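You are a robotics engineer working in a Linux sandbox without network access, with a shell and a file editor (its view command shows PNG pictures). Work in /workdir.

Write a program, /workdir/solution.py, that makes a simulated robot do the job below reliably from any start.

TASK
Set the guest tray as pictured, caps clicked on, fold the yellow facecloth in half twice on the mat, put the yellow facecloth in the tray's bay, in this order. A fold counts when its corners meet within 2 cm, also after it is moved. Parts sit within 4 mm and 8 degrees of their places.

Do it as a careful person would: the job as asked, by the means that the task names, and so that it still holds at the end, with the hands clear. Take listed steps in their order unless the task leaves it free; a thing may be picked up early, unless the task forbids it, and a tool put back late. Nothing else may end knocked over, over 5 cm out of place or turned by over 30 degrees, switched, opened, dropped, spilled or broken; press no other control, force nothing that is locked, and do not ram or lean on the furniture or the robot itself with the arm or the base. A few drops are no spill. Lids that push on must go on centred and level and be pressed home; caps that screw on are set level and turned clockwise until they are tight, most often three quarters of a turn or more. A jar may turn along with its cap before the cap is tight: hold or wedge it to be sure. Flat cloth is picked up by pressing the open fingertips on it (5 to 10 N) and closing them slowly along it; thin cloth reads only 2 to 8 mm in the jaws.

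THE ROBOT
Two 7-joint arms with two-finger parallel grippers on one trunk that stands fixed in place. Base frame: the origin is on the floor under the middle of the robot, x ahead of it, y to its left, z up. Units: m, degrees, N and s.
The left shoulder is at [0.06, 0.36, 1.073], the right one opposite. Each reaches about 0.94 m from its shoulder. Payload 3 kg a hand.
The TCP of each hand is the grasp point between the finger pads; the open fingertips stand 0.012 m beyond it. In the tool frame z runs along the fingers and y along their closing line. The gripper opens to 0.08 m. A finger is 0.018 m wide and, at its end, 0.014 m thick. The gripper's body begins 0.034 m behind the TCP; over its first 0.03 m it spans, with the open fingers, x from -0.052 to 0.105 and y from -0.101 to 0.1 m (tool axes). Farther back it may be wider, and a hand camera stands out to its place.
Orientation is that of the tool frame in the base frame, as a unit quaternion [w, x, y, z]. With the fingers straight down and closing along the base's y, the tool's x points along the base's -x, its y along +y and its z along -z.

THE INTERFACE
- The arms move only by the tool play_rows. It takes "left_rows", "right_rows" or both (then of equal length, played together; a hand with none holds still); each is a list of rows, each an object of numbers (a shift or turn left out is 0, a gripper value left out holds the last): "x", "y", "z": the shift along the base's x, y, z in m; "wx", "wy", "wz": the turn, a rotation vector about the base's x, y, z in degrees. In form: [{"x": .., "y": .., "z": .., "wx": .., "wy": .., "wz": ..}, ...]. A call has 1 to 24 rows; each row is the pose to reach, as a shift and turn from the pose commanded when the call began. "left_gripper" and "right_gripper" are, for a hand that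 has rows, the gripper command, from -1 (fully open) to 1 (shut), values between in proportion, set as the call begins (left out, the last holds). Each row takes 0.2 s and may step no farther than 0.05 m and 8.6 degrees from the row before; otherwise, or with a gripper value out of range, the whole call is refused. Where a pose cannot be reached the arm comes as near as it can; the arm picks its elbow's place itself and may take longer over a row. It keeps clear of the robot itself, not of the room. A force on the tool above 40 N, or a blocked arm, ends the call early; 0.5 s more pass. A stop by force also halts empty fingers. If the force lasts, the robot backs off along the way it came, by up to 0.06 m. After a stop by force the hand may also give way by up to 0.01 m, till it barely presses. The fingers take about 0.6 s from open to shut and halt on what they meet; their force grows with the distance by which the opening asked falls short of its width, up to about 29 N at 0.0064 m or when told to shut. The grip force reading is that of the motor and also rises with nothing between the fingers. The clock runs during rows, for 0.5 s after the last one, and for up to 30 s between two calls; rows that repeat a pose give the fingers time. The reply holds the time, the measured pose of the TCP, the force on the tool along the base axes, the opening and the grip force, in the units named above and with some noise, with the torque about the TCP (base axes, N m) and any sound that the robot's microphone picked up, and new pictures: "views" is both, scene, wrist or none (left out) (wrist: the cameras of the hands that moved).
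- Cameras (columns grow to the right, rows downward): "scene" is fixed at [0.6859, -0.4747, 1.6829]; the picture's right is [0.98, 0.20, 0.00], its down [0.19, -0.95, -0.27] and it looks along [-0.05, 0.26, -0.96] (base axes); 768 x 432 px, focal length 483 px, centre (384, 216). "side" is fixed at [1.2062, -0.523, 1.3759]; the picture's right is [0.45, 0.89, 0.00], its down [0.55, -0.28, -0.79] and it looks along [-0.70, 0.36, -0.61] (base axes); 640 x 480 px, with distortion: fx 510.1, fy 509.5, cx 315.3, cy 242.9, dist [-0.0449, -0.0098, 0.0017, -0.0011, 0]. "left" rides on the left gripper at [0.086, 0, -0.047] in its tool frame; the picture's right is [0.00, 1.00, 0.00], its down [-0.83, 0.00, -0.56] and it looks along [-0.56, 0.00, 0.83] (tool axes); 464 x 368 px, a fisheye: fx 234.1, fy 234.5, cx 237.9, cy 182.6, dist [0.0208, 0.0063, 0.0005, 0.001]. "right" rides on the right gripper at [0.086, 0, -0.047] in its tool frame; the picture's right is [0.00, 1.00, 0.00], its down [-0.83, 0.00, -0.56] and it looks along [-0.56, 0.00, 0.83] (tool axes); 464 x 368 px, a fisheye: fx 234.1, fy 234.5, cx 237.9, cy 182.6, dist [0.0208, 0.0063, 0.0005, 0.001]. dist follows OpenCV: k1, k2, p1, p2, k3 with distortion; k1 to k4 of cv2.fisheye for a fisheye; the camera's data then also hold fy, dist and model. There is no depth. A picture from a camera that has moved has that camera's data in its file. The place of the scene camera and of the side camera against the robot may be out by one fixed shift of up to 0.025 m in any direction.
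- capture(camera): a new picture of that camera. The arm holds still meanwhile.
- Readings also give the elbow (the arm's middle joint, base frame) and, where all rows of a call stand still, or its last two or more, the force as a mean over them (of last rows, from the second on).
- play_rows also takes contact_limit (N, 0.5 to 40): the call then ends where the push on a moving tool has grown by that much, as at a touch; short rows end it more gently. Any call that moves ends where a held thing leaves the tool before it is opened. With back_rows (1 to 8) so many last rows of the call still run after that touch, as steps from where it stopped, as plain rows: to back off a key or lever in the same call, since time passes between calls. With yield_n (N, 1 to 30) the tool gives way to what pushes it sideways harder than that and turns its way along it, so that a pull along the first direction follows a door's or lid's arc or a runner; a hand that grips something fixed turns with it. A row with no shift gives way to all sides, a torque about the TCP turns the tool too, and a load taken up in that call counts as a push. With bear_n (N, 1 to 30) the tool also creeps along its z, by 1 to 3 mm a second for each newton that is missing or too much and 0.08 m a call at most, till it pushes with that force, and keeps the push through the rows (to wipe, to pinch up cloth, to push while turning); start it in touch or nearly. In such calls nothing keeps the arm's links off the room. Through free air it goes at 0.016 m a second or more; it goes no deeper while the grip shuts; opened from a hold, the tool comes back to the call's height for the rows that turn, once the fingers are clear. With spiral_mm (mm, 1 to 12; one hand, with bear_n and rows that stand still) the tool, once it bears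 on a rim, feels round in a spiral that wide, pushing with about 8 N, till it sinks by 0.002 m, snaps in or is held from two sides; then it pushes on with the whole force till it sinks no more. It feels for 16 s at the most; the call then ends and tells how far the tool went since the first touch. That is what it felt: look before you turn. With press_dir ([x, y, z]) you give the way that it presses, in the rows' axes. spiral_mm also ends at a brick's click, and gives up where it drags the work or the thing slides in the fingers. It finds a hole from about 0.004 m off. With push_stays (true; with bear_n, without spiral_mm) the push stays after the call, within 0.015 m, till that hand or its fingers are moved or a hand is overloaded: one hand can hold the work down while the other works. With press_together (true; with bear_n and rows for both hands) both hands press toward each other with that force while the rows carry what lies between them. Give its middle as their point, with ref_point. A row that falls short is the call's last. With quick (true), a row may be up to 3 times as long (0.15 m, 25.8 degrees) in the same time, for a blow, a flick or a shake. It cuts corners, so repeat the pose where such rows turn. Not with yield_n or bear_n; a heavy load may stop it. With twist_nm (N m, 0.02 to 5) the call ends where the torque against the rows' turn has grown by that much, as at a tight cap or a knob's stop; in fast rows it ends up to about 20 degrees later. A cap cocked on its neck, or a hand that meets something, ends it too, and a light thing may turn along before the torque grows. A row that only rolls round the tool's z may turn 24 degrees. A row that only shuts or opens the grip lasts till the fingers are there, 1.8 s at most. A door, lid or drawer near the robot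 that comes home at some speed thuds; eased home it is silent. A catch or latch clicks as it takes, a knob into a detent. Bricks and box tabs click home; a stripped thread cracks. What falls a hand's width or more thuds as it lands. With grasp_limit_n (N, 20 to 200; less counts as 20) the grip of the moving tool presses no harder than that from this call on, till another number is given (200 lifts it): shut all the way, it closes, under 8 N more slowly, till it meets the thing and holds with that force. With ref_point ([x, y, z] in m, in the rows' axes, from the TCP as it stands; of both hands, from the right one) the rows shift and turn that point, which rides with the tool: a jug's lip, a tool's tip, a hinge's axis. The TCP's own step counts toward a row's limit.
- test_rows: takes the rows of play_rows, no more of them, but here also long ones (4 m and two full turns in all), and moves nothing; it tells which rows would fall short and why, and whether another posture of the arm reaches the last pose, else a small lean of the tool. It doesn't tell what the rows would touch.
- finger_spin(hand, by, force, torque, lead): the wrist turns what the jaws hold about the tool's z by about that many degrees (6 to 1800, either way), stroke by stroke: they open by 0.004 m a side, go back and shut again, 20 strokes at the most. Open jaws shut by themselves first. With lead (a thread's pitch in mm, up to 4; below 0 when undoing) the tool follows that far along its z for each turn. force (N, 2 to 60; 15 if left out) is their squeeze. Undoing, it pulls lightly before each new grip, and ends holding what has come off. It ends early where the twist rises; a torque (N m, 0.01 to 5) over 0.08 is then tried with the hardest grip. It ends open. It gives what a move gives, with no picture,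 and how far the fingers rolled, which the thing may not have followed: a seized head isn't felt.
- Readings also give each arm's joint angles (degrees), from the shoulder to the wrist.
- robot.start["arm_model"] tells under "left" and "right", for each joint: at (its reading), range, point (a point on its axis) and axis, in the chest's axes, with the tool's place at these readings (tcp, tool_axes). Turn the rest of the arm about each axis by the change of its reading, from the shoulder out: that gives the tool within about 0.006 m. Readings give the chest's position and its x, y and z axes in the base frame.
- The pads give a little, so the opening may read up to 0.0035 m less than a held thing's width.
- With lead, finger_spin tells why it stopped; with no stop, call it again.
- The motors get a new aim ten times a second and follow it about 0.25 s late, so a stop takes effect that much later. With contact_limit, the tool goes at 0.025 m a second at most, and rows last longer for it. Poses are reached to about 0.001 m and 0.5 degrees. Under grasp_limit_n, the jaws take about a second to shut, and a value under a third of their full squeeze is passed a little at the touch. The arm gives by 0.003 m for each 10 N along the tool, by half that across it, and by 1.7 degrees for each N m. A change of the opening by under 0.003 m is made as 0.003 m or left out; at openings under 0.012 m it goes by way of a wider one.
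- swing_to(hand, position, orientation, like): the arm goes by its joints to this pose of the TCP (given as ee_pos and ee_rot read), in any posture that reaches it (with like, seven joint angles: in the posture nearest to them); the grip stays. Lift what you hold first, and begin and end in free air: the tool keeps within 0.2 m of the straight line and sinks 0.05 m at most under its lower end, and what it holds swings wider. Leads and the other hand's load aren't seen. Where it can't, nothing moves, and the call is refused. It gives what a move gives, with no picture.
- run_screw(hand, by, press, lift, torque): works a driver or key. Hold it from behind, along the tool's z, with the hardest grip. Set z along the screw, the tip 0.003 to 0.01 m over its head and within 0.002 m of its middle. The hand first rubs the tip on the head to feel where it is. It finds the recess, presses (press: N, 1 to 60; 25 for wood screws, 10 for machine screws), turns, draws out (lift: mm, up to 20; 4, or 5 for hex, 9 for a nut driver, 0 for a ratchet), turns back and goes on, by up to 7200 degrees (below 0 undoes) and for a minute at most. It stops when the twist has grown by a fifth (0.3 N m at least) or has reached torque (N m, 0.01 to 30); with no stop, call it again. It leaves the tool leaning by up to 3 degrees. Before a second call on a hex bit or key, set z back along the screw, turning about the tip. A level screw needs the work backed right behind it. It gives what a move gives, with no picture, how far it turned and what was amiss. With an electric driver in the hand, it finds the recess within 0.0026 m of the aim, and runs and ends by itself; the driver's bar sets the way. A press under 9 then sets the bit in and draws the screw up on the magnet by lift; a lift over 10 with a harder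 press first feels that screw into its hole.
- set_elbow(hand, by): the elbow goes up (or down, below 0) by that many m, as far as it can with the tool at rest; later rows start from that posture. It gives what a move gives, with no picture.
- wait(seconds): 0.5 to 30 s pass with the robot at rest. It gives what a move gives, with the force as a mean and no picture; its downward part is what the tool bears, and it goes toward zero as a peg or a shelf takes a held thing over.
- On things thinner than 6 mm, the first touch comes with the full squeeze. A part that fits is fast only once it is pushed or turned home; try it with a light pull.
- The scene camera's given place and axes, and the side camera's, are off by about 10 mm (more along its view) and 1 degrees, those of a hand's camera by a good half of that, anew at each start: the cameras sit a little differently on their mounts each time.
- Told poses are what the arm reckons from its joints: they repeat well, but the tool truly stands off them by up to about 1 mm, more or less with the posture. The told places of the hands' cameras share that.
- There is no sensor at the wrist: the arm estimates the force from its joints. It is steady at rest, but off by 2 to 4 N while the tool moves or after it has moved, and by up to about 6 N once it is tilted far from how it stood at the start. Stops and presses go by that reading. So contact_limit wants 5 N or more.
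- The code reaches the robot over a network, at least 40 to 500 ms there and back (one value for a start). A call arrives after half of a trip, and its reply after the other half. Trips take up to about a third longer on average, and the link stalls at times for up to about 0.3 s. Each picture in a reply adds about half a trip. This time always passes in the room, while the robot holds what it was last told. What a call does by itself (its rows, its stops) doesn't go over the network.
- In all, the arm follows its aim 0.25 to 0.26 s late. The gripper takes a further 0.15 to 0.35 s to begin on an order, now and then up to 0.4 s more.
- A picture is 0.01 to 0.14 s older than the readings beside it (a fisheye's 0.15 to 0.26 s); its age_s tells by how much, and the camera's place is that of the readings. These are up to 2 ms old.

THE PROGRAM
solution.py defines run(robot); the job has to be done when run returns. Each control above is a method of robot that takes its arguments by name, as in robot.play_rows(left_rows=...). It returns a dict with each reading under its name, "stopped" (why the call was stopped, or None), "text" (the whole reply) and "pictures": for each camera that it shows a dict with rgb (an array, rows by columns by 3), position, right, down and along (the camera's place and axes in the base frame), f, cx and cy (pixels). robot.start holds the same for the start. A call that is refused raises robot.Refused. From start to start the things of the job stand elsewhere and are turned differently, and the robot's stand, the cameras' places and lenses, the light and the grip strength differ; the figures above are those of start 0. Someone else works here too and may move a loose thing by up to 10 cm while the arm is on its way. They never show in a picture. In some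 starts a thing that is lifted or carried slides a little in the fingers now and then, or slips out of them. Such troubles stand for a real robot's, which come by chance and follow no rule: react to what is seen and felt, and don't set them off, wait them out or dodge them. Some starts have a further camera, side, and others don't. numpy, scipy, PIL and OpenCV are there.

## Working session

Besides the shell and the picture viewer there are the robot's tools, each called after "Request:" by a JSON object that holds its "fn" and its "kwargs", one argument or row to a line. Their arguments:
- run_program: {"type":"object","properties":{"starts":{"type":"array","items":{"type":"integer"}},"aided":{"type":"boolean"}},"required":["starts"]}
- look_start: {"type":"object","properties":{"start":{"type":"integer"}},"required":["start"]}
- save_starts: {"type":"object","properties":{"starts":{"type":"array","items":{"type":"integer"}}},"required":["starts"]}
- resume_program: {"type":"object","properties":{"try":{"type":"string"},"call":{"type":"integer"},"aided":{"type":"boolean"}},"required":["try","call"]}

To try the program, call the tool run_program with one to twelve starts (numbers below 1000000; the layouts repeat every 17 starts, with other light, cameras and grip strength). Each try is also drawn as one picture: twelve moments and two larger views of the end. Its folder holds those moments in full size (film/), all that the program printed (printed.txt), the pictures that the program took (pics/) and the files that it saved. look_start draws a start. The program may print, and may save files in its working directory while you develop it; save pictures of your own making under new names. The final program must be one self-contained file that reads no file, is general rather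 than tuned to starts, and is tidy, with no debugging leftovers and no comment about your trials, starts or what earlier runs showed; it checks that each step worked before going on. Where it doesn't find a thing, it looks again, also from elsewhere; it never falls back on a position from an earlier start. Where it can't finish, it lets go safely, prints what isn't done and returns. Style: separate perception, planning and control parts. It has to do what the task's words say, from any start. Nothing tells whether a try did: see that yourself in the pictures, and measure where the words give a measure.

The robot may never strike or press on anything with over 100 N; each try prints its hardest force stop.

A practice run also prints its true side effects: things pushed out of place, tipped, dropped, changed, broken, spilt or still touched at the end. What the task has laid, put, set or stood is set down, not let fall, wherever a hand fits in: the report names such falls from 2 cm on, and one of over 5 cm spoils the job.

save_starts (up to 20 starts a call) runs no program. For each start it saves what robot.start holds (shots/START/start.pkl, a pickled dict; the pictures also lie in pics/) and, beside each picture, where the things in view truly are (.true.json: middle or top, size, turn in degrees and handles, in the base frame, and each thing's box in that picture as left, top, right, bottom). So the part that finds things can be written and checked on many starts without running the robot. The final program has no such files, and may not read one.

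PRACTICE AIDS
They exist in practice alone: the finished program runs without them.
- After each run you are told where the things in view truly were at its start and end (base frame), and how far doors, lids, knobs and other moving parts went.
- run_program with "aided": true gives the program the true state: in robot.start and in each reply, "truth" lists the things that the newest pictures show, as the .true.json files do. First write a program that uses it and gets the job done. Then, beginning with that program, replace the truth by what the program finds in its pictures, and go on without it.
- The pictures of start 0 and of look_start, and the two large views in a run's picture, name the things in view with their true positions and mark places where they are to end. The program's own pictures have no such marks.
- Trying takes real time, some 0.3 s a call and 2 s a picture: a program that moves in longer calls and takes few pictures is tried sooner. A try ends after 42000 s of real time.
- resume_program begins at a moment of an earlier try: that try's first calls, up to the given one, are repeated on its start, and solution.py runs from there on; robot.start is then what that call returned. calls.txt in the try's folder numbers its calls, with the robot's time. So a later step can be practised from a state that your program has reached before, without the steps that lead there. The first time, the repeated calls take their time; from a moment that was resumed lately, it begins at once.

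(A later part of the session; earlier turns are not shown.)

```bash
cd /workdir && cat src/c_find.py
```

```text
# ======================================================================================
# Perception: the mat, the tray and the parts
# ======================================================================================

ON_TABLE, ANYHOW = (0.01, 0.01, 0, 0, 0, 0.2), (0.02, 0.02, 0.02, 0.4, 0.4, 0.4)
UPRIGHT, OVERTURNED, SUNKEN = 8, 158, -0.004
MOUTH, HOLLOW = {CAP: 0.0, POT: POT.height}, 0.33
SHOWS_ABOVE = {BOTTLE: 0.05, CAP: 0.004, POT: 0.015, LID: 0.007, DISH: 0.0, REST: 0.011, SOAP: 0.004}
SHARE_IN_PLACE = {BOTTLE: 0.5, CAP: 0.5, POT: 0.4, LID: 0.18, DISH: 0.45, REST: 0.4, SOAP: 0.5}
LEEWAY = {BOTTLE: 0.004, CAP: 0.004, POT: 0.004, LID: 0.004, DISH: 0.003, REST: 0.003, SOAP: 0.0025}
BENCH_CHART = Chart((TABLE_END, TABLE_FRONT - 0.02), (0.68, 0.2), 0.002)
WORK_AREA = resample(rectangle(0.43, 0.198, 0.01, (0.25, -0.012)), 0.02)
MAT_CHART = Chart((-0.28, -0.28), (0.4, 0.24), 0.006)


def find_bench(views):
    """Roughly where the mat lies with the tray beside it, from pictures placed in the base frame."""
    chart = Chart((0.0, -0.8), (1.3, 0.8), 0.01)
    green, wood = (np.max([chart.of(view, view.likeness(colour), TABLE_HEIGHT) for view in views], axis=0)
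                   for colour in ("mat", "wood"))
    tray_middle = TRAY_BESIDE_MAT + [np.mean(TRAY_ENDS), 0]

    def mat_weights(x, y):
        distance = box_distance(x, y, MAT_HALF)
        return contrast((distance < 0) & (distance > -0.07), (distance > 0) & (distance < 0.04))

    def tray_weights(x, y):
        distance = box_distance(x - tray_middle[0], y - tray_middle[1], (0.17, TRAY_HALF_WIDTH))
        return contrast(distance < 0, (distance > 0) & (distance < 0.03))

    layers = [(green, mat_weights), (wood, tray_weights)]
    score, xy, yaw = chart.matches(layers, 0.6, np.arange(-180, 180, 3), 1, 0.1)[0]
    return Frame.level(*xy, TABLE_HEIGHT, yaw) if score > 0.6 else None


def mat_outline(view):
    """The mat's upper edge, or its lower one where the camera sees its side."""
    edge = resample(rectangle(*MAT_HALF, MAT_TOP), 0.004)
    outward = np.sign(edge[:, :2]) * np.isclose(np.abs(edge[:, :2]), MAT_HALF)
    edge[np.sum((view.frame.xy - edge[:, :2]) * outward, axis=1) > 0, 2] = 0
    return edge


def calibrate(views, bench, reaches, mount=None):
    """Fit the mat's place and the hand camera's mount to pictures of the mat's edge."""
    mount = mount or Frame.of_step(np.zeros(6))

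    def frames(values):
        return bench @ Frame.level(values[0], values[1], 0, values[2]), mount @ Frame.of_step(values[3:])

    def trace(values, reach):
        for view in views:
            view.place(*frames(values))
        return [trace_edge(view, view.likeness("mat"), mat_outline(view), reach) for view in views]

    def project(values, k, points):
        views[k].place(*frames(values))
        return views[k].project(points)

    values, _ = fit_edges(trace, project, (0.03, 0.03, 3, 0.01, 0.01, 0.02, 0.02, 0.02, 0.02), reaches)
    shares = [clear[view.shows(edge)].mean() for view, (edge, *_, clear) in zip(views, trace(values, 1.5))]
    return *frames(values), float(np.mean(shares))


def true_up(mount, landmarks):
    """Correct a camera's mount so that each landmark is seen on one spot from all sides.

    A landmark is a list of sightings, each the camera's frame and the point at which it was seen.
    """
    spread = np.repeat([0.002, 0.005], 3)

    def misses(values):
        scatter = []
        for sightings in landmarks:
            spots = []
            for camera, point in sightings:
                moved = camera @ Frame.of_step(values * spread)
                ray = moved.axes @ camera.local(point)
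                spots.append(moved.xy + ray[:2] * (point[2] - moved.origin[2]) / ray[2])
            scatter.append(np.ravel(spots - np.mean(spots, axis=0)) / 0.0003)
        return np.concatenate([values, *scatter])

    landmarks = [sightings for sightings in landmarks
                 if len(sightings) > 1 and np.ptp([point for _, point in sightings], axis=0).max() < 0.007]
    return mount @ Frame.of_step(optimize.least_squares(misses, np.zeros(6)).x * spread)


def fit_lines(views, image, lines, frame, spread, reaches, ridge=False):
    """Fit a thing's frame to pictures, shifting and turning it along the bench's axes.

    image(view) is what to trace, and lines(view, frame) lists the thing's closed lines and which points count.
    """
    def moved(values):
        step = Frame.of_step(values)
        return Frame(frame.origin + step.origin, step.axes @ frame.axes)

    def trace(values, reach):
        placed, traced = moved(values), []
        for view in views:
            pieces = []
            for loop, counts in lines(view, placed):
                _, *edge = trace_edge(view, image(view), placed(loop), reach, ridge)
                pieces.append([column[counts] for column in (loop, *edge)])
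            traced.append([np.concatenate(column) for column in zip(*pieces)])
        return traced

    values, share = fit_edges(trace, lambda trial, k, points: views[k].project(moved(trial)(points)),
                              spread, reaches, 0.0 if ridge else 1.1)
    return moved(values), share


def outlines(view, shape, frame, above=-1.0):
    """The outline of a shape in a picture, in the shape's own frame, and where it shows the shape's colour."""
    hulls = []
    for rings in shape.solids:
        points = np.vstack(rings)
        pixels = view.project(frame(points)).astype(np.float32)
        order = cv2.convexHull(pixels, returnPoints=False).ravel()
        hulls.append((resample(points[order], 2.0, pixels[order]), pixels[order]))
    lines = []
    for loop, own in hulls:
        counts = loop[:, 2] > above
        if shape.label:
            counts &= (loop[:, 2] < shape.label[0]) | (loop[:, 2] > shape.label[1])
        for other in (hull for _, hull in hulls if hull is not own):
            counts &= [cv2.pointPolygonTest(other, tuple(pixel), True) < -1 for pixel in view.project(frame(loop))]
        lines.append((loop, counts))
    return lines


def fit_part(views, part, frame, spread=ON_TABLE, reaches=(6, 3, 2), above=-1.0):
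    """Refine where a part is. Returns its frame and the share of its outline that fits.

    The soap rest's sides lose their colour in the shade, so its lean is told by its top alone.
    """
    if part.shape is DISH:
        rim = [(DISH_RIM, np.ones(len(DISH_RIM), bool))]
        return fit_lines(views, lambda view: view.white_ridges, lambda *_: rim, frame, spread, reaches, ridge=True)
    if part.shape.is_round and frame.tilt < UPRIGHT:
        spread = (*spread[:5], 0)
    if part.shape is REST and (len(views) > 1 or frame.tilt > UPRIGHT):
        above = SHOWS_ABOVE[REST]
    return fit_lines(views, lambda view: view.likeness(part.colour), lambda view, placed: outlines(view, part.shape, placed, above),
                     frame, spread, reaches)


def patches(views, part, chart, z, count, masks=(0,)):
    """The patches at a height that look most like the part from above, as (score, xy, yaw); masked pixels are left out."""
    shape = part.shape

    def weights(x, y):
        distance = np.hypot(x, y) - shape.radius if shape.is_round else box_distance(x, y, shape.half)
        band = (distance > 0.002) & (distance < 0.008)
        if shape.hollow:
            return contrast((distance < 0) & (distance > -0.004), band | (np.abs(distance + 0.009) < 0.003))
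        return contrast(distance < 0, band)

    images = [view.likeness(part.colour) if part.colour else np.clip(view.white_ridges, 0, 1) for view in views]
    seen = np.mean([chart.of(view, image * (1 - mask), z) for view, image, mask in zip(views, images, masks)], axis=0)
    return chart.matches([(seen, weights)], shape.radius + 0.012, [0] if shape.is_round else np.arange(0, 180, 10), count, shape.half[1])


def search_part(view, part, support):
    """Places in a picture where the part may stand, as (share that fits, frame), the best first.

    support(xy) is the height of what it would stand on.
    """
    fits = [fit_part([view], part, Frame.level(*xy, support(xy), yaw))
            for score, xy, yaw in patches([view], part, BENCH_CHART, min(part.shape.height, 0.062), 3) if score > 0.15]
    return sorted(((share, frame) for frame, share in fits), key=lambda entry: -entry[0])


def postures(shape, point, yaw):
    """Frames in which a shape may have come to rest with a patch of its colour at that point."""
    turns = [(yaw, 0, 0)] + [turn for tilt in (-55, -22, 22, 55) for turn in ((yaw, tilt, 0), (yaw, 0, tilt))]
    if shape.is_round:
        turns += [(way, 90, 0) for way in range(0, 360, 20)] + [(yaw, 180, 0)] * (shape is LID)
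    elif shape is SOAP:
        turns += [turn for way in range(0, 180, 20) for turn in ((way, 90, 0), (way, 0, 90))]
    heights = (0.01, 0.064) if shape.label else (shape.height * (1 if shape is DISH else 0.5),)
    return [Frame(point - height * axes[:, 2], axes) for axes in Rotation.from_euler("ZYX", turns, degrees=True).as_matrix()
            for height in heights]


def hollowness(views, part, frame, z):
    """How uneven a round part's end face at that height looks; undecided if it faces no camera."""
    outward = frame.axes[:, 2] * (1 if z else -1)
    sights = [view.frame.origin - frame([0, 0, z]) for view in views]
    facing = [sight @ outward / length(sight) for sight in sights]
    if max(facing) < 0.25:
        return HOLLOW
    view = views[int(np.argmax(facing))]
    pixels = view.project(frame(np.vstack([circle(share * part.shape.radius, z) for share in (0.15, 0.35, 0.55, 0.7)])))
    return np.ptp(np.percentile(view.sample(view.light, pixels, 0), [8, 92]))


def overturned(frame, shape):
    return frame @ Frame.of_step([0, 0, shape.height, 0, np.pi, 0])


def mouth_put_right(views, part, frame):
    """A cap or a pot has the same outline either way round: tell its open end by the hollow."""
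    mouth, other = (hollowness(views, part, frame, z) for z in (MOUTH[part.shape], part.shape.height - MOUTH[part.shape]))
    NOTE("mouth", part.name, mouth, other)
    return frame if mouth >= other else overturned(frame, part.shape)


def search_tumbled(views, part, near, masks):
    """The frame of a part that lies anyhow near a spot, from pictures of several sides, and the share that fits."""
    chart = Chart(near - 0.08, near + 0.08, 0.002)
    _, xy, yaw, z = max(((*patches(views, part, chart, z, 1, masks)[0], z) for z in np.arange(0.01, 0.09, 0.005)),
                        key=lambda patch: patch[0])

    def merit(fit):
        return fit[1] - (fit[0](part.shape.skin)[:, 2].min() < SUNKEN)

    fits = [fit_part(views, part, frame, ANYHOW, (10, 6, 4)) for frame in postures(part.shape, np.array([*xy, z]), yaw)]
    fits = [fit_part(views, part, frame, ANYHOW, (4, 3, 2, 2)) for frame, _ in sorted(fits, key=merit)[-5:]]
    frame, share = max(fits, key=merit)
    if part.shape in MOUTH:
        frame = mouth_put_right(views, part, frame)
    if part.shape.is_round:
        frame = Frame(frame.origin, Rotation.from_euler("ZY", [heading(frame.axes[:, 2]), frame.tilt], degrees=True).as_matrix())
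    return frame, share


def fit_tray(view, frame, hidden=None):
    """Refine where the tray is. Returns its frame and the share of its rims in sight that fits."""
    def rims(_, placed):
        return [(rim, view.shows(placed(rim)) & (hidden is None or view.sample(hidden, view.project(placed(rim)), 1) == 0))
                for rim in TRAY_RIMS]

    return fit_lines([view], lambda _: view.ridges, rims, frame, (0.01, 0.01, 0, 0, 0, 0.05), (5, 3, 2), ridge=True)


def search_tray(view, support):
    """The tray's likeliest frame in a picture that shows most of it, and the share that fits."""
    chart = Chart((-0.35, -0.25), (0.75, 0.3), 0.003)

    def rims(x, y):
        walls = np.abs(box_distance(np.abs(x) - 0.085, y, (0.085, TRAY_HALF_WIDTH))) < 0.003
        return contrast(walls, np.zeros_like(walls))

    def body(x, y):
        distance = box_distance(x, y, (0.172, TRAY_HALF_WIDTH))
        return contrast(distance < 0, (distance > 0.004) & (distance < 0.02))

    wood = view.likeness("wood")
    layers = [(chart.of(view, wood, TRAY_WALL), body), (chart.of(view, np.clip(view.ridges, 0, 1) * wood, TRAY_WALL), rims)]
    fits = []
    for _, middle, yaw in chart.matches(layers, 0.22, np.arange(-40, 41, 2), 2, 0.02):
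        xy = middle - 0.085 * direction(yaw)
        fits.append(fit_tray(view, Frame.level(*xy, support(middle), yaw)))
    return max(fits, key=lambda fit: fit[1])


def silhouette(view, points):
    """The pixels that the hull of these points covers."""
    mask = np.zeros(view.light.shape, np.uint8)
    cv2.fillConvexPoly(mask, cv2.convexHull(np.round(view.project(points)).astype(np.int32)), 1)
    return mask


def cloth_mask(view):
    """The pixels of the cloth, with its white stripes. Strong light pales it, but never to the tint of wood."""
    redness, yellowness = np.moveaxis(view.chroma - view.grey, 2, 0)
    paled = (redness > -0.07) & (yellowness > np.maximum(0.28 + 2.3 * redness, 0.36))
    yellow = (view.likeness("yellow") > 0.78) | paled
    if yellow.any():
        yellow &= view.light > np.percentile(view.light[yellow], 70) - 0.8
    yellow = cv2.morphologyEx(yellow.astype(np.uint8), cv2.MORPH_OPEN, disc(2))
    count, labels, stats, _ = cv2.connectedComponentsWithStats(cv2.morphologyEx(yellow, cv2.MORPH_CLOSE, disc(9)))
    return labels == 1 + np.argmax(stats[1:, cv2.CC_STAT_AREA]) if count > 1 else labels > 0


def disc(radius):
    return cv2.getStructuringElement(cv2.MORPH_ELLIPSE, (2 * radius + 1,) * 2)


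class Scene:
    """What is known of the bench: the tray, the loose and the placed parts, and what else is in the way."""

    def __init__(self):
        self.tray = None
        self.loose = {}
        self.placed = {}
        self.cloth = np.zeros((0, 3))
        self.clutter = np.zeros((0, 3))

    @staticmethod
    def ground(xy):
        return MAT_TOP * (box_distance(*np.transpose(xy), MAT_HALF) < 0)

    def over_tray(self, xy, margin=0.0):
        x, y, _ = self.tray.local(with_height(xy, 0)).T
        return box_distance(x - np.mean(TRAY_ENDS), y, (0.17, TRAY_HALF_WIDTH)) < margin

    def support(self, xy):
        """The height of the table, the mat or the tray's floor there."""
        return np.where(self.over_tray(xy), TRAY_FLOOR - self.tray.local(with_height(xy, 0)).T[2], self.ground(xy))

    def place_of(self, part):
        """Where a part belongs: in its holder, or squarely on the part that bears it."""
        if part.base in self.placed:
            return self.tray @ self.placed[part.base] @ Frame.level(0, 0, part.place[2] - part.base.place[2], 0)
        return self.tray @ Frame.level(*part.place, 0)

    def frames(self):
        return {**self.loose, **{part: self.tray @ frame for part, frame in self.placed.items()}}

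    def expect_tray(self, xy, yaw):
        """Stand the tray on its feet there, with what lies in it; with one end on the mat it slopes a little."""
        riders = {part: self.tray.inverse() @ frame for part, frame in self.loose.items() if self.over_tray(frame.xy)}
        near, far = (self.ground(xy + x * direction(yaw)) for x in TRAY_FEET)
        slope = (far - near) / (TRAY_FEET[1] - TRAY_FEET[0])
        self.tray = Frame.level(*xy, near - slope * TRAY_FEET[0], yaw) @ Frame.of_step([0, 0, 0, 0, -slope, 0])
        self.loose.update({part: self.tray @ frame for part, frame in riders.items()})

    def covered(self, view, colour=None):
        """The pixels that show the known parts, or those of one colour."""
        mask = np.zeros(view.light.shape, np.uint8)
        for part, frame in self.frames().items():
            if colour in (None, part.colour):
                mask |= silhouette(view, frame(part.shape.skin))
        return mask

    def misleading(self, view, part):
        """The pixels in which something else may be taken for the part."""
        mask = 1 - silhouette(view, WORK_AREA)
        if part.colour in (None, "cream"):
            return mask | self.covered(view) | cloth_mask(view)
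        return mask | self.covered(view, part.colour)

    def see_tray(self, view):
        """Update the tray from a picture; tells whether it was found."""
        frame, share = fit_tray(view, self.tray, self.covered(view)) if self.tray else (None, 0.0)
        if share < 0.6:
            frame, share = max((frame, share), search_tray(view, self.ground), key=lambda fit: fit[1])
        NOTE("tray share", share)
        if share >= 0.45:
            self.expect_tray(frame.xy, frame.yaw)
        return share >= 0.45

    def tray_stays(self, view):
        """Whether a close picture shows the tray where it is thought to be."""
        frame, share = fit_tray(view, self.tray, self.covered(view))
        NOTE("tray stays", share, frame(TRAY_HOLDERS) - self.tray(TRAY_HOLDERS))
        return share > 0.25 and length(frame(TRAY_HOLDERS) - self.tray(TRAY_HOLDERS)) < 0.004

    def see_placed(self, view, part, lenience=0.0):
        """Update a part that should be in its place; tells whether it is. If it is seen beside that, it is loose again."""
        place = self.place_of(part)
        frame, share = fit_part([view], part, place, above=SHOWS_ABOVE[part.shape])
        error = place.inverse() @ frame
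        NOTE("see_placed", part.name, share, error.xy, error.yaw)
        if share < SHARE_IN_PLACE[part.shape]:
            return False
        self.forget(part)
        if length(error.xy) < LEEWAY[part.shape] + lenience and abs(error.yaw) < 5:
            self.placed[part] = self.tray.inverse() @ frame
        else:
            self.loose[part] = frame
        return part in self.placed

    def forget(self, part):
        for known in (self.loose, self.placed):
            known.pop(part, None)

    def loosen(self, part):
        """Count a part as loose where it stands. Returns its frame."""
        self.loose[part] = self.frames()[part]
        self.placed.pop(part, None)
        return self.loose[part]

    def see_cloth(self, view):
        """Update the area that the cloth covers; tells whether it was found."""
        xy = MAT_CHART.xy[MAT_CHART.of(view, cloth_mask(view), 0.015) > 0.5]
        self.cloth = np.column_stack([xy, np.full(len(xy), 0.05)])
        return len(xy) * MAT_CHART.cell ** 2 > 0.008

    def _is_other_part(self, view, part, frame):
        """Whether a match lies on a taller part that is known to be there."""
        middle = tuple(view.project(frame([0, 0, part.shape.height])))
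        return any(cv2.pointPolygonTest(cv2.convexHull(view.project(place(other.shape.skin)).astype(np.float32)),
                                        middle, False) > 0
                   for other, place in self.frames().items()
                   if other is not part and other.shape.height > 1.5 * part.shape.height and other.colour == part.colour)

    def _find(self, view, part):
        """The part's best match in a picture, as (share that fits, frame), or None."""
        if part in self.loose and view.shows(self.loose[part].origin):
            frame, share = fit_part([view], part, self.loose[part])
            if share >= 0.75 * part.shape.sure and length(frame.xy - self.loose[part].xy) < (0.008 if share >= part.shape.sure else 0.004):
                return share, frame
        matches = [(share, frame) for share, frame in search_part(view, part, self.support)
                   if share >= part.shape.sure and not self._is_other_part(view, part, frame)]
        return matches[0] if matches else None

    def survey(self, views):
        """Find all parts that are not placed anew, each from the picture that shows it best."""
        self.loose = {}
        for part in KIT:
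            matches = [(share - 0.5 * length(frame.xy - view.frame.xy), frame) for view in views
                       if part not in self.placed and (match := self._find(view, part)) for share, frame in [match]]
            if matches:
                self.loose[part] = max(matches, key=lambda match: match[0])[1]
        self.clutter = np.vstack([self._clutter(view, views) for view in views])

    def see_part(self, view, part):
        """Update a loose part from a picture; tells whether it was found."""
        match = self._find(view, part)
        if match:
            self.loose[part] = match[1]
        return match is not None

    def suspects(self, views, part):
        """Spots where something like the part shows, the likeliest first."""
        spots = [self.loose.pop(part).xy] if part in self.loose else []
        found = [patch for view in views for z in (0.02, 0.045)
                 for patch in patches([view], part, BENCH_CHART, z, 3, [self.misleading(view, part)])]
        for score, xy, _ in sorted(found, key=lambda patch: -patch[0]):
            if score > 0.15 and all(length(xy - spot) > 0.06 for spot in spots):
                spots.append(xy)
        return spots

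    def see_tumbled(self, views, part, near):
        """Update a part that may lie anyhow near a spot; tells whether it was found."""
        frame, share = search_tumbled(views, part, near, [self.misleading(view, part) for view in views])
        NOTE("M tumbled", part.name, round(share, 2), frame.origin.round(3), round(frame.tilt))
        middle = frame([0, 0, part.shape.height / 2])
        standing = Frame.level(*middle[:2], self.support(middle[:2]), frame.yaw)
        if not UPRIGHT < frame.tilt < OVERTURNED and abs(standing.local(middle)[2] - part.shape.height / 2) < 0.003:
            frame = fit_part(views, part, standing)[0] if frame.tilt < 90 else overturned(standing, part.shape)
        if share >= 0.95 * part.shape.sure and SUNKEN < frame(part.shape.skin)[:, 2].min() < 0.06:
            self.loose[part] = frame
        return part in self.loose

    def see_changes(self, view):
        """Update the loose parts that have plainly been moved."""
        for part in self.loose:
            match = self._find(view, part)
            if match and match[0] > max(0.85, part.shape.sure) and length(match[1].xy - self.loose[part].xy) > 0.008:
                NOTE("moved", part.name, match[0], self.loose[part].xy, match[1].xy)
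                self.loose[part] = match[1]

    def _clutter(self, view, views):
        """Points on the edges of unknown things, for the cells that this picture sees most steeply."""
        known = silhouette(view, self.tray(np.vstack(TRAY_RIMS + [TRAY_RIMS[k] * [1, 1, 0] for k in (0, 1)])))
        for part, frame in self.loose.items():
            known |= silhouette(view, frame(part.shape.skin))
        smooth = cv2.GaussianBlur(view.light, (0, 0), 0.8)
        edges = np.hypot(cv2.Sobel(smooth, -1, 1, 0), cv2.Sobel(smooth, -1, 0, 1)) > 0.42
        chart = BENCH_CHART.of(view, edges & (cv2.dilate(known, disc(6)) == 0), 0.015) > 0.5
        chart = cv2.morphologyEx(cv2.morphologyEx(chart.astype(np.uint8), cv2.MORPH_CLOSE, disc(6)), cv2.MORPH_OPEN, disc(3))
        xy = BENCH_CHART.xy[chart > 0]
        steepest = np.argmin([np.linalg.norm(xy - other.frame.xy, axis=1) for other in views], axis=0) == views.index(view)
        xy = xy[steepest & (xy[:, 0] > MAT_HALF[0] + 0.03) & (xy[:, 1] > TABLE_FRONT + 0.015) & (xy[:, 1] < 0.16)]
        return np.vstack([np.column_stack([xy[::3], np.full(len(xy[::3]), z)]) for z in (0.008, 0.022)])
```

View /workdir/v/b1.png

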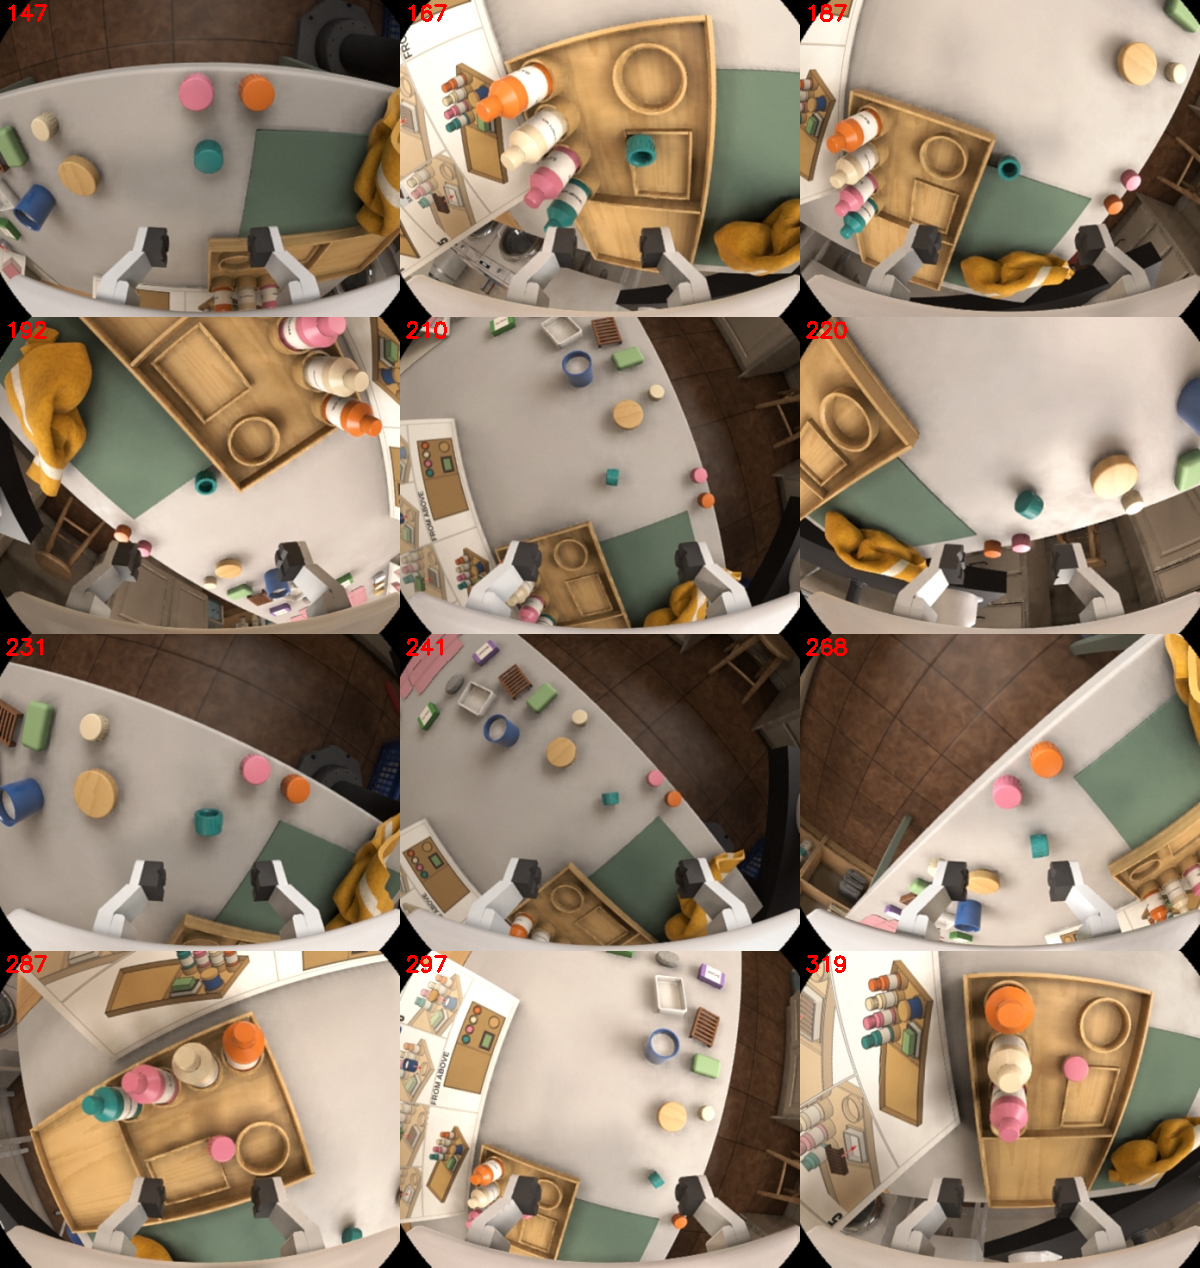

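View /workdir/v/b2.png

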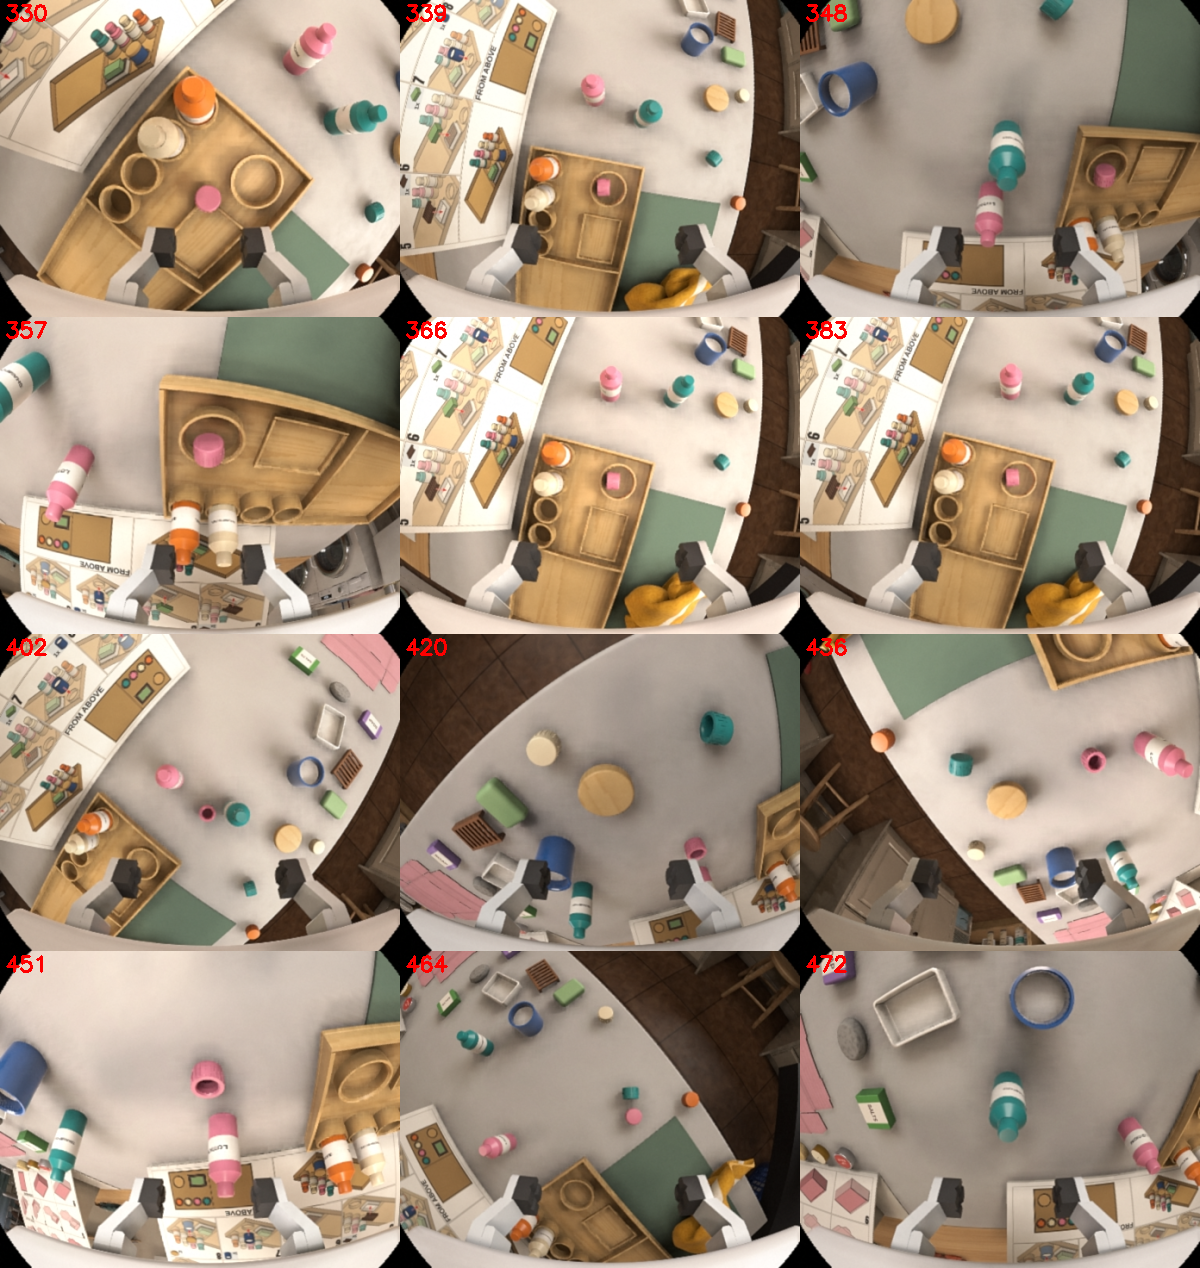

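```bash
cd /workdir && sed -n '/^class Planner/,$p' src/e_plan.py; grep -n "def likeness" -A22 src/b_view.py; grep -n "def trace_edge" -A32 src/b_view.py;  grep -n "def fit_edges" -A30 src/b_view.py; grep -n "^LID\|^CAP\|wood" src/a_kit.py src/b_view.py
```

```text
class Planner:
    """Chooses grasps, places to put things and routes for one arm."""

    def __init__(self, scene, arm):
        self.scene, self.arm = scene, arm
        self.misses = defaultdict(list)

    def strain(self, hand_pose, opening, points, least):
        """The cost of a hand pose: higher when it is tight or stretched, infinite when it will not do."""
        hand_pose = self.arm.wound(hand_pose)
        if hand_pose is None or not CRAMPED_STRETCH - 0.02 < (stretch := self.arm.stretch(hand_pose)) < FULL_STRETCH:
            return np.inf
        gap = clearance(self.arm, hand_pose, opening, points)
        if gap < least:
            return np.inf
        turn = abs(hand_pose[3] - self.arm.outward(hand_pose) - WORKING_TURN)
        return 200 * max(0.009 - gap, 0) + 400 * max(stretch - EASY_STRETCH, 0) + turn / 150

    def _over_ground(self, hand_pose, opening):
        corners = hand_corners(hand_pose, opening).reshape(-1, 3)
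        return (corners[:, 2] - self.scene.support(corners[:, :2])).min()

    def _best_goal(self, grasp, goals, points, least):
        costs = [self.strain(grasp.on(goal, shut=True), grasp.width + 0.007, points, least) for goal in goals]
        return min(costs), goals[int(np.argmin(costs))]

    def _picks(self, part, grasps, points, least=CLEAR):
        """The grasps that can be made where the part stands and do not shut on the tray, the easiest first.

        Those are preferred that have a free view of it, keep off the cloth and have not missed it there before.
        """
        frame, rims, picks = self.scene.frames()[part], self.scene.tray(np.vstack(TRAY_RIMS)), []
        for grasp in grasps:
            misses = sum(length(xy - frame.xy) < 0.01 for xy in self.misses.get(grasp, ()))
            if (misses > grasp.fitting or grasp.lean(frame) > MOST_LEAN
                    or self._over_ground(hand_pose := grasp.on(frame), grasp.opening) < 0.0003):
                continue
            cost = grasp.cost + self.strain(hand_pose, grasp.opening, points, least)
            if np.isfinite(cost) and clearance(self.arm, hand_pose, grasp.width, rims) > GRAZING:
                camera = Frame.of_hand(raised(hand_pose, HOVER))(CAMERA_IN_HAND)
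                hidden = distance_to_segment(points, frame([0, 0, part.shape.height]), camera).min() < 0.012
                snags = clearance(self.arm, hand_pose, grasp.opening, self.scene.cloth * [1, 1, 0.2]) < 0.006
                picks.append((cost + 2 * hidden + 6 * snags + abs(hand_pose[5]) / 12 + 3 * misses, grasp))
        return sorted(picks, key=lambda pick: pick[0])

    def _placing(self, part, grasp):
        """The cost of putting a part into its place with a grasp, and the easiest frame for that."""
        place = self.scene.place_of(part)
        goals = [place @ Frame.level(0, 0, 0, yaw) for yaw in (range(0, 360, 15) if part.shape.is_round else (0, 180))]
        return self._best_goal(grasp, goals, obstacles(self.scene, [part, part.base]), GRAZING)

    def into_place(self, part):
        """Moves that take the part straight to its place, the easiest first."""
        moves = []
        for cost, grasp in self._picks(part, [grasp for grasp in GRASPS[part.shape] if grasp.fitting], obstacles(self.scene, [part]))[:6]:
            extra, goal = self._placing(part, grasp)
            if np.isfinite(extra):
                moves.append((cost + extra, Move(part, grasp, goal, True)))
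        return [move for _, move in sorted(moves, key=lambda entry: entry[0])]

    def toward_place(self, part):
        """Moves that take the part to its place, or else to a spot where it can be held fit for that, or else make room for it."""
        return self.into_place(part) or self.aside(part) or self.unblock(part) or self.aside(part, least=GRAZING)

    def free_spots(self, part, near, keep_out):
        """Spots on the table or in the tray's bay with room all round, the nearest first."""
        points = np.vstack([obstacles(self.scene, [part])[len(BOARD):], self.scene.cloth])[::3, :2]
        on_table = Chart((0.2, TABLE_FRONT + 0.07), (0.5, 0.1), 0.02).xy.reshape(-1, 2)
        in_bay = self.scene.tray(with_height(Chart((-0.04, -0.04), (0.05, 0.05), 0.04).xy.reshape(-1, 2), 0))[:, :2]
        spots = [xy for xy in [*on_table[~self.scene.over_tray(on_table, 0.03)], *in_bay]
                 if not keep_out(xy) and self.arm.stretch(pose(xy, 0.02, 0)) < EASY_STRETCH - 0.04]
        room = [np.linalg.norm(points - xy, axis=1).min() - part.shape.radius for xy in spots]
        costs = [length(xy - near) + 6 * max(0.055 - gap, 0) + 0.2 * self.scene.over_tray(xy) for xy, gap in zip(spots, room)]
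        return [spots[k] for k in np.argsort(costs) if room[k] > 0.012]

    def _rests(self, part, grasp, frame, xy):
        """Frames in which a part that is taken from that frame may be put down on a spot."""
        ground = self.scene.support(xy)
        if grasp.end_pitch is None:
            yaws = frame.yaw + np.array([0, -30, 30, -90, 90]) if part.shape.is_round else wrap(np.array([0, 90]), frame.yaw, 180)
            return [Frame.level(*xy, ground, yaw) for yaw in yaws]
        rests = []
        for turn in (175, 195, 150, 125, 100):
            hand_pose = pose(xy, 0, self.arm.outward(xy) + turn, grasp.end_pitch)
            lowest = min((Frame.of_hand(hand_pose) @ grasp.held())(part.shape.skin)[:, 2].min(),
                         hand_corners(hand_pose, grasp.opening)[..., 2].min() - 0.005)
            rests.append(Frame.of_hand(raised(hand_pose, ground - lowest)) @ grasp.held())
        return rests

    def _sequels(self, part, grasp):
        """The grasps that take a part further once this one has put it down."""
        if grasp.lays:
            return [other for other in GRASPS[part.shape] if other.end_pitch is not None and not other.lays][::6]
        return [other for other in GRASPS[part.shape] if other.fitting and (part.shape.is_round or np.isfinite(self._placing(part, other)[0]))]

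    def resting(self, part, grasp, frame, keep_out=lambda xy: False):
        """The move that puts a held part from that frame on a free spot with room for its next grasp, or None."""
        points, sequels = obstacles(self.scene, [part]), self._sequels(part, grasp)
        spots = self.free_spots(part, frame.xy, lambda xy: keep_out(xy) or (grasp.lays and self.scene.over_tray(xy, part.shape.height)))
        for xy in spots[::2] + spots[1::2]:
            cost, goal = self._best_goal(grasp, self._rests(part, grasp, frame, xy), points, 0.004)
            settled = goal if grasp.lays else Frame.level(*xy, self.scene.support(xy), goal.yaw)
            if np.isfinite(cost) and any(other.lean(settled) < MOST_LEAN and self.strain(other.on(settled), other.opening, points, 0.006) < 2
                                         for other in sequels):
                return Move(part, grasp, goal, False)
        return None

    def aside(self, part, keep_out=lambda xy: False, least=CLEAR):
        """Moves that put the part on a free spot in easy reach."""
        picks = self._picks(part, GRASPS[part.shape], obstacles(self.scene, [part]), least)[:4]
        return [move for _, grasp in picks if (move := self.resting(part, grasp, self.scene.frames()[part], keep_out))]

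    def out_of_lane(self, part):
        """Moves that put the part out of the tray's way; a low one may ride along in the bay, away from the wall that is gripped."""
        may_ride = part.shape.height < 0.03
        return self.aside(part, lambda xy: xy[1] > LANE_EDGE - 0.04 and not (may_ride and self.scene.over_tray(xy - [0.06, 0])))

    def unblock(self, part):
        """Moves that put aside another part which is in the way of taking this one."""
        laden = [other.base for other in self.scene.placed]
        others = {other: frame(other.shape.skin) for other, frame in self.scene.frames().items()
                  if other is not part and (other in self.scene.loose or (other.shape is BOTTLE and other not in laden))}
        choices = []
        for cost, grasp in self._picks(part, GRASPS[part.shape], obstacles(self.scene, [part, *others]))[:40]:
            hand_pose = grasp.on(self.scene.loose[part])
            blockers = [other for other, skin in others.items() if clearance(self.arm, hand_pose, grasp.opening, skin) < 0.002]
            choices.append((cost + 4 * len(blockers), blockers))
        near = self.scene.loose[part].xy
        for _, blockers in sorted(choices, key=lambda choice: choice[0]):
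            for other in blockers:
                if moves := self.aside(other, lambda xy: length(xy - near) < 0.16 or (abs(xy[1] - near[1]) < 0.09 and near[0] > 0.3)):
                    return moves
        return []

    def route(self, start, goal, opening, load=None):
        """A way up, across and down. With a load (part, frame in the tool) it goes round things and stays as low as it can."""
        points = np.vstack([obstacles(self.scene), self.scene.cloth])
        corners = [start, self._detour(start, goal, points, load[0].shape.radius), goal] if load else [start, goal]
        way = [start] + [step for a, b in zip(corners, corners[1:]) for step in line(a, b, 2 * steps_between(a, b, 0.024 if load else 0.036))]
        lowest = min(start[2], goal[2], 0.02) if load else max(start[2], goal[2])
        heights = [next((z for z in np.arange(lowest, 0.5, 0.006) if self._passes(at_height(step, z), opening, points, load)), 0.5)
                   for step in way]
        heights[0], heights[-1] = max(heights[0], min(start[2], goal[2])), max(heights[-1], goal[2])
        heights = ndimage.maximum_filter1d(heights, 5 if load else 2 * len(way))
        route = [at_height(step, z) for step, z in zip(way[::2], heights[::2])]
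        route[:1] = line(start, route[0], steps_between(start, route[0], 0.024)) * bool(abs(heights[0] - start[2]) > 0.001)
        return [self.arm.within_reach(step) for step in route] + [goal] * bool(heights[-1] > goal[2])

    def _detour(self, start, goal, points, radius):
        """The pose by which a load of that radius passes over the least."""
        chart = Chart((-0.2, -0.25), (0.7, 0.25), 0.005)
        cells = np.round((points[:, :2] - chart.low) / chart.cell).astype(int).clip(0, np.array(chart.xy.shape[1::-1]) - 1)
        heights = np.zeros(chart.xy.shape[:2], np.float32)
        np.maximum.at(heights, (cells[:, 1], cells[:, 0]), points[:, 2])
        heights = cv2.dilate(heights, disc(round((radius + 0.01) / chart.cell)))
        spots = np.vstack([(start + goal)[:2] / 2, Chart((0.0, -0.12), (0.5, 0.13), 0.02).xy.reshape(-1, 2)])
        reach = max(length((end - [*self.arm.shoulder, 0, 0, 0])[:2]) for end in (start, goal))
        spots = spots[np.linalg.norm(spots - self.arm.shoulder[:2], axis=1) <= max(reach, 0.72)]
        costs, legs = 0, []
        for end in (start[:2], goal[:2]):
            legs.append(np.linalg.norm(spots - end, axis=1) + 1e-6)
            cells = (np.linspace(end, spots, 40) - chart.low) / chart.cell
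            costs += legs[-1] * (0.02 + ndimage.map_coordinates(heights, cells.T[::-1], order=0).mean(axis=1))
        best = np.argmin(costs)
        between = start + (goal - start) * legs[0][best] / (legs[0][best] + legs[1][best])
        return np.array([*spots[best], *between[2:]])

    def _passes(self, hand_pose, opening, points, load):
        hand_pose = self.arm.within_reach(hand_pose)
        if load:
            skin = (Frame.of_hand(hand_pose) @ load[1])(load[0].shape.skin)
            middle = skin[:, :2].mean(0)
            near = np.linalg.norm(points[:, :2] - middle, axis=1) < np.linalg.norm(skin[:, :2] - middle, axis=1).max() + 0.008
            below = points[near, 2].max(initial=float(self.scene.support(middle)))
            if skin[:, 2].min() < below + 0.014 or self._over_ground(hand_pose, opening) < 0.01:
                return False
        return clearance(self.arm, hand_pose, opening, points) > 0.004

    def parking(self, cloth):
        """Where to take a heap with that footprint, and where to leave it clear of the tray's lane."""
        middle = cloth.mean(0)
        yaw = wrap(heading(np.linalg.svd(cloth - middle, full_matrices=False)[2][0]), 0, 180)
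        local = Frame.level(*middle, 0, yaw).local(np.column_stack([cloth, 0 * cloth[:, 0]]))
        waist = np.array([0, np.median(local[np.abs(local[:, 0]) < 0.02, 1]), 0])
        parts = np.array([frame.xy for frame in self.scene.loose.values()] + [[1.0, 0.0]])
        reach = np.linalg.norm(local - waist, axis=1).max()

        def cost(goal):
            xy = goal(local - waist)[:, :2]
            crowding = max(reach + 0.04 - np.linalg.norm(parts - goal.xy, axis=1).min(), 0)
            return (3 * max(xy[:, 1].max() - LANE_EDGE + 0.02, 0) + 3 * crowding + max(TABLE_FRONT - xy[:, 1].min(), 0)
                    + max(TABLE_END - xy[:, 0].min(), 0) + 0.1 * length(goal.xy - [-0.02, -0.1]))

        goals = [Frame.level(x, y, 0, turn) for x in np.arange(-0.08, 0.01, 0.01) for y in np.arange(-0.14, -0.07, 0.01)
                 for turn in range(-20, 21, 5)]
        return Frame.level(*middle, 0, yaw) @ Frame.level(*waist, 0), min(goals, key=cost)
62:    def likeness(self, colour):
63-        """How much each pixel is of that colour, from 0 to 1; shade makes no difference."""
64-        if colour not in self._likeness:
65-            wanted = np.array(COLOURS[colour], np.float32)
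66-            size = length(wanted)
67-            tint = self.chroma - self.grey
68-            if colour == "yellow":
69-                burnt_out = cv2.GaussianBlur(self.rgb[..., 0], (0, 0), 0.8) > 248
70-                tint[..., 0] = np.where(burnt_out, np.maximum(tint[..., 0], tint[..., 1] * wanted[0] / wanted[1]), tint[..., 0])
71-            along = tint @ wanted / size ** 2
72-            aside = tint @ (wanted[::-1] * [1, -1]) / size
73-            too_strong = np.clip(along - (1.35 if size < 0.6 else 2.0), 0, None) / 0.5
74-            hue = np.exp(-(aside / (0.035 + 0.2 * size)) ** 4 - too_strong ** 2)
75-            likeness = np.clip(along / 0.85, 0, 1) * hue * (self.light > 3.0)
76-            if colour == "cream":
77-                glare = np.clip((cv2.GaussianBlur(self.rgb.max(2), (0, 0), 0.8) - 244.0) / 8, 0, 1)
78-                likeness = np.maximum(likeness, glare * (self.light > 5.3))
79-            self._likeness[colour] = likeness.astype(np.float32)
80-        return self._likeness[colour]
81-
82-    @cached_property
83-    def ridges(self):
84-        """Thin bright lines, such as the tops of walls."""
136:def trace_edge(view, image, loop, reach, ridge=False):
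137-    """Look across a closed line for the step down from its inside to its outside, or for a ridge.
138-
139-    Returns the line's points, its outward normals in the picture, the pixels of the steps and
140-    whether there is a clear one.
141-    """
142-    pixels = view.project(loop)
143-    tangent = np.roll(pixels, -1, 0) - np.roll(pixels, 1, 0)
144-    normals = tangent[:, ::-1] * [1, -1] / np.maximum(np.linalg.norm(tangent, axis=1, keepdims=True), 1e-9)
145-    normals *= np.sign(np.sum((pixels - pixels.mean(0)) * normals))
146-    offsets = np.arange(-reach - 1.5, reach + 1.51, 0.5)
147-    profiles = view.sample(image, pixels[:, None] + normals[:, None] * offsets[:, None])
148-    slopes = np.nan_to_num(profiles[:, 2:-2] if ridge else profiles[:, :-4] - profiles[:, 4:])
149-    best = np.argmax(slopes[:, 1:-1], axis=1) + 1
150-    before, peak, after = (slopes[np.arange(len(loop)), best + k] for k in (-1, 0, 1))
151-    shift = offsets[best + 2] + 0.25 * (before - after) / np.minimum(before - 2 * peak + after, -1e-9)
152-    clear = (peak >= before) & (peak >= after) & (peak > 0.22)
153-    return loop, normals, pixels + normals * np.where(clear, shift, 0)[:, None], clear
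154-
155-
156-def fit_edges(trace, project, spread, reaches, slack=0.0):
157-    """Fit parameters so that a model's lines fall on the edges in the pictures.
158-
159-    trace(parameters, reach) gives what trace_edge does for each picture, and
160-    project(parameters, k, points) the pixels of those points in picture k. The parameters start
161-    from zero and are held there loosely by spread. Blur may swell or shrink an outline by up to
162-    slack pixels. Returns the parameters and the share of the lines that fits.
163-    """
164-    spread = np.array(spread, float)
165-    free = np.flatnonzero(spread)
166-    values, swell = np.zeros(len(spread)), 0.0
167-    for reach in reaches:
168-        traced = trace(values, reach)
156:def fit_edges(trace, project, spread, reaches, slack=0.0):
157-    """Fit parameters so that a model's lines fall on the edges in the pictures.
158-
159-    trace(parameters, reach) gives what trace_edge does for each picture, and
160-    project(parameters, k, points) the pixels of those points in picture k. The parameters start
161-    from zero and are held there loosely by spread. Blur may swell or shrink an outline by up to
162-    slack pixels. Returns the parameters and the share of the lines that fits.
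163-    """
164-    spread = np.array(spread, float)
165-    free = np.flatnonzero(spread)
166-    values, swell = np.zeros(len(spread)), 0.0
167-    for reach in reaches:
168-        traced = trace(values, reach)
169-        clear = np.concatenate([entry[3] for entry in traced])
170-
171-        def misses(trial):
172-            return np.concatenate([np.sum((project(trial, k, points) - edges) * normals, axis=1)
173-                                   for k, (points, normals, edges, _) in enumerate(traced)])
174-
175-        miss = misses(values)
176-        slopes = np.column_stack([(misses(values + 1e-3 * step) - miss) / 1e-3 for step in np.diag(spread)[free]])
177-        change = np.zeros(len(free))
178-        for _ in range(8):
179-            left = miss + slopes @ change
180-            trust = clear / (1 + ((left + swell) / (0.35 * reach)) ** 2)
181-            swell = np.clip(-trust @ left / (trust.sum() + 5), -slack, slack)
182-            system = slopes.T @ (slopes * trust[:, None]) + np.eye(len(free))
183-            change = -np.linalg.solve(system, slopes.T @ (trust * (miss + swell)) + values[free] / spread[free])
184-        values[free] += change * spread[free]
185-    return values, float(np.sum(clear & (np.abs(misses(values) + swell) < 1.2)) / max(len(clear), 1))
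src/a_kit.py:15:COLOURS = {"mat": (-0.19, 0.11), "wood": (0.155, 0.32), "yellow": (0.27, 0.95), "teal": (-0.85, -0.01),
src/a_kit.py:77:CAP = turned_shape([(0.012, 0.0), (0.012, 0.017)])
src/a_kit.py:79:LID = turned_shape([(0.018, 0.0), (0.018, 0.008)], [(0.023, 0.008), (0.023, 0.018)])
src/a_kit.py:105:    lid = Part("pot lid", LID, "wood", (*POT_RING, TRAY_FLOOR + 0.039), pot)
```

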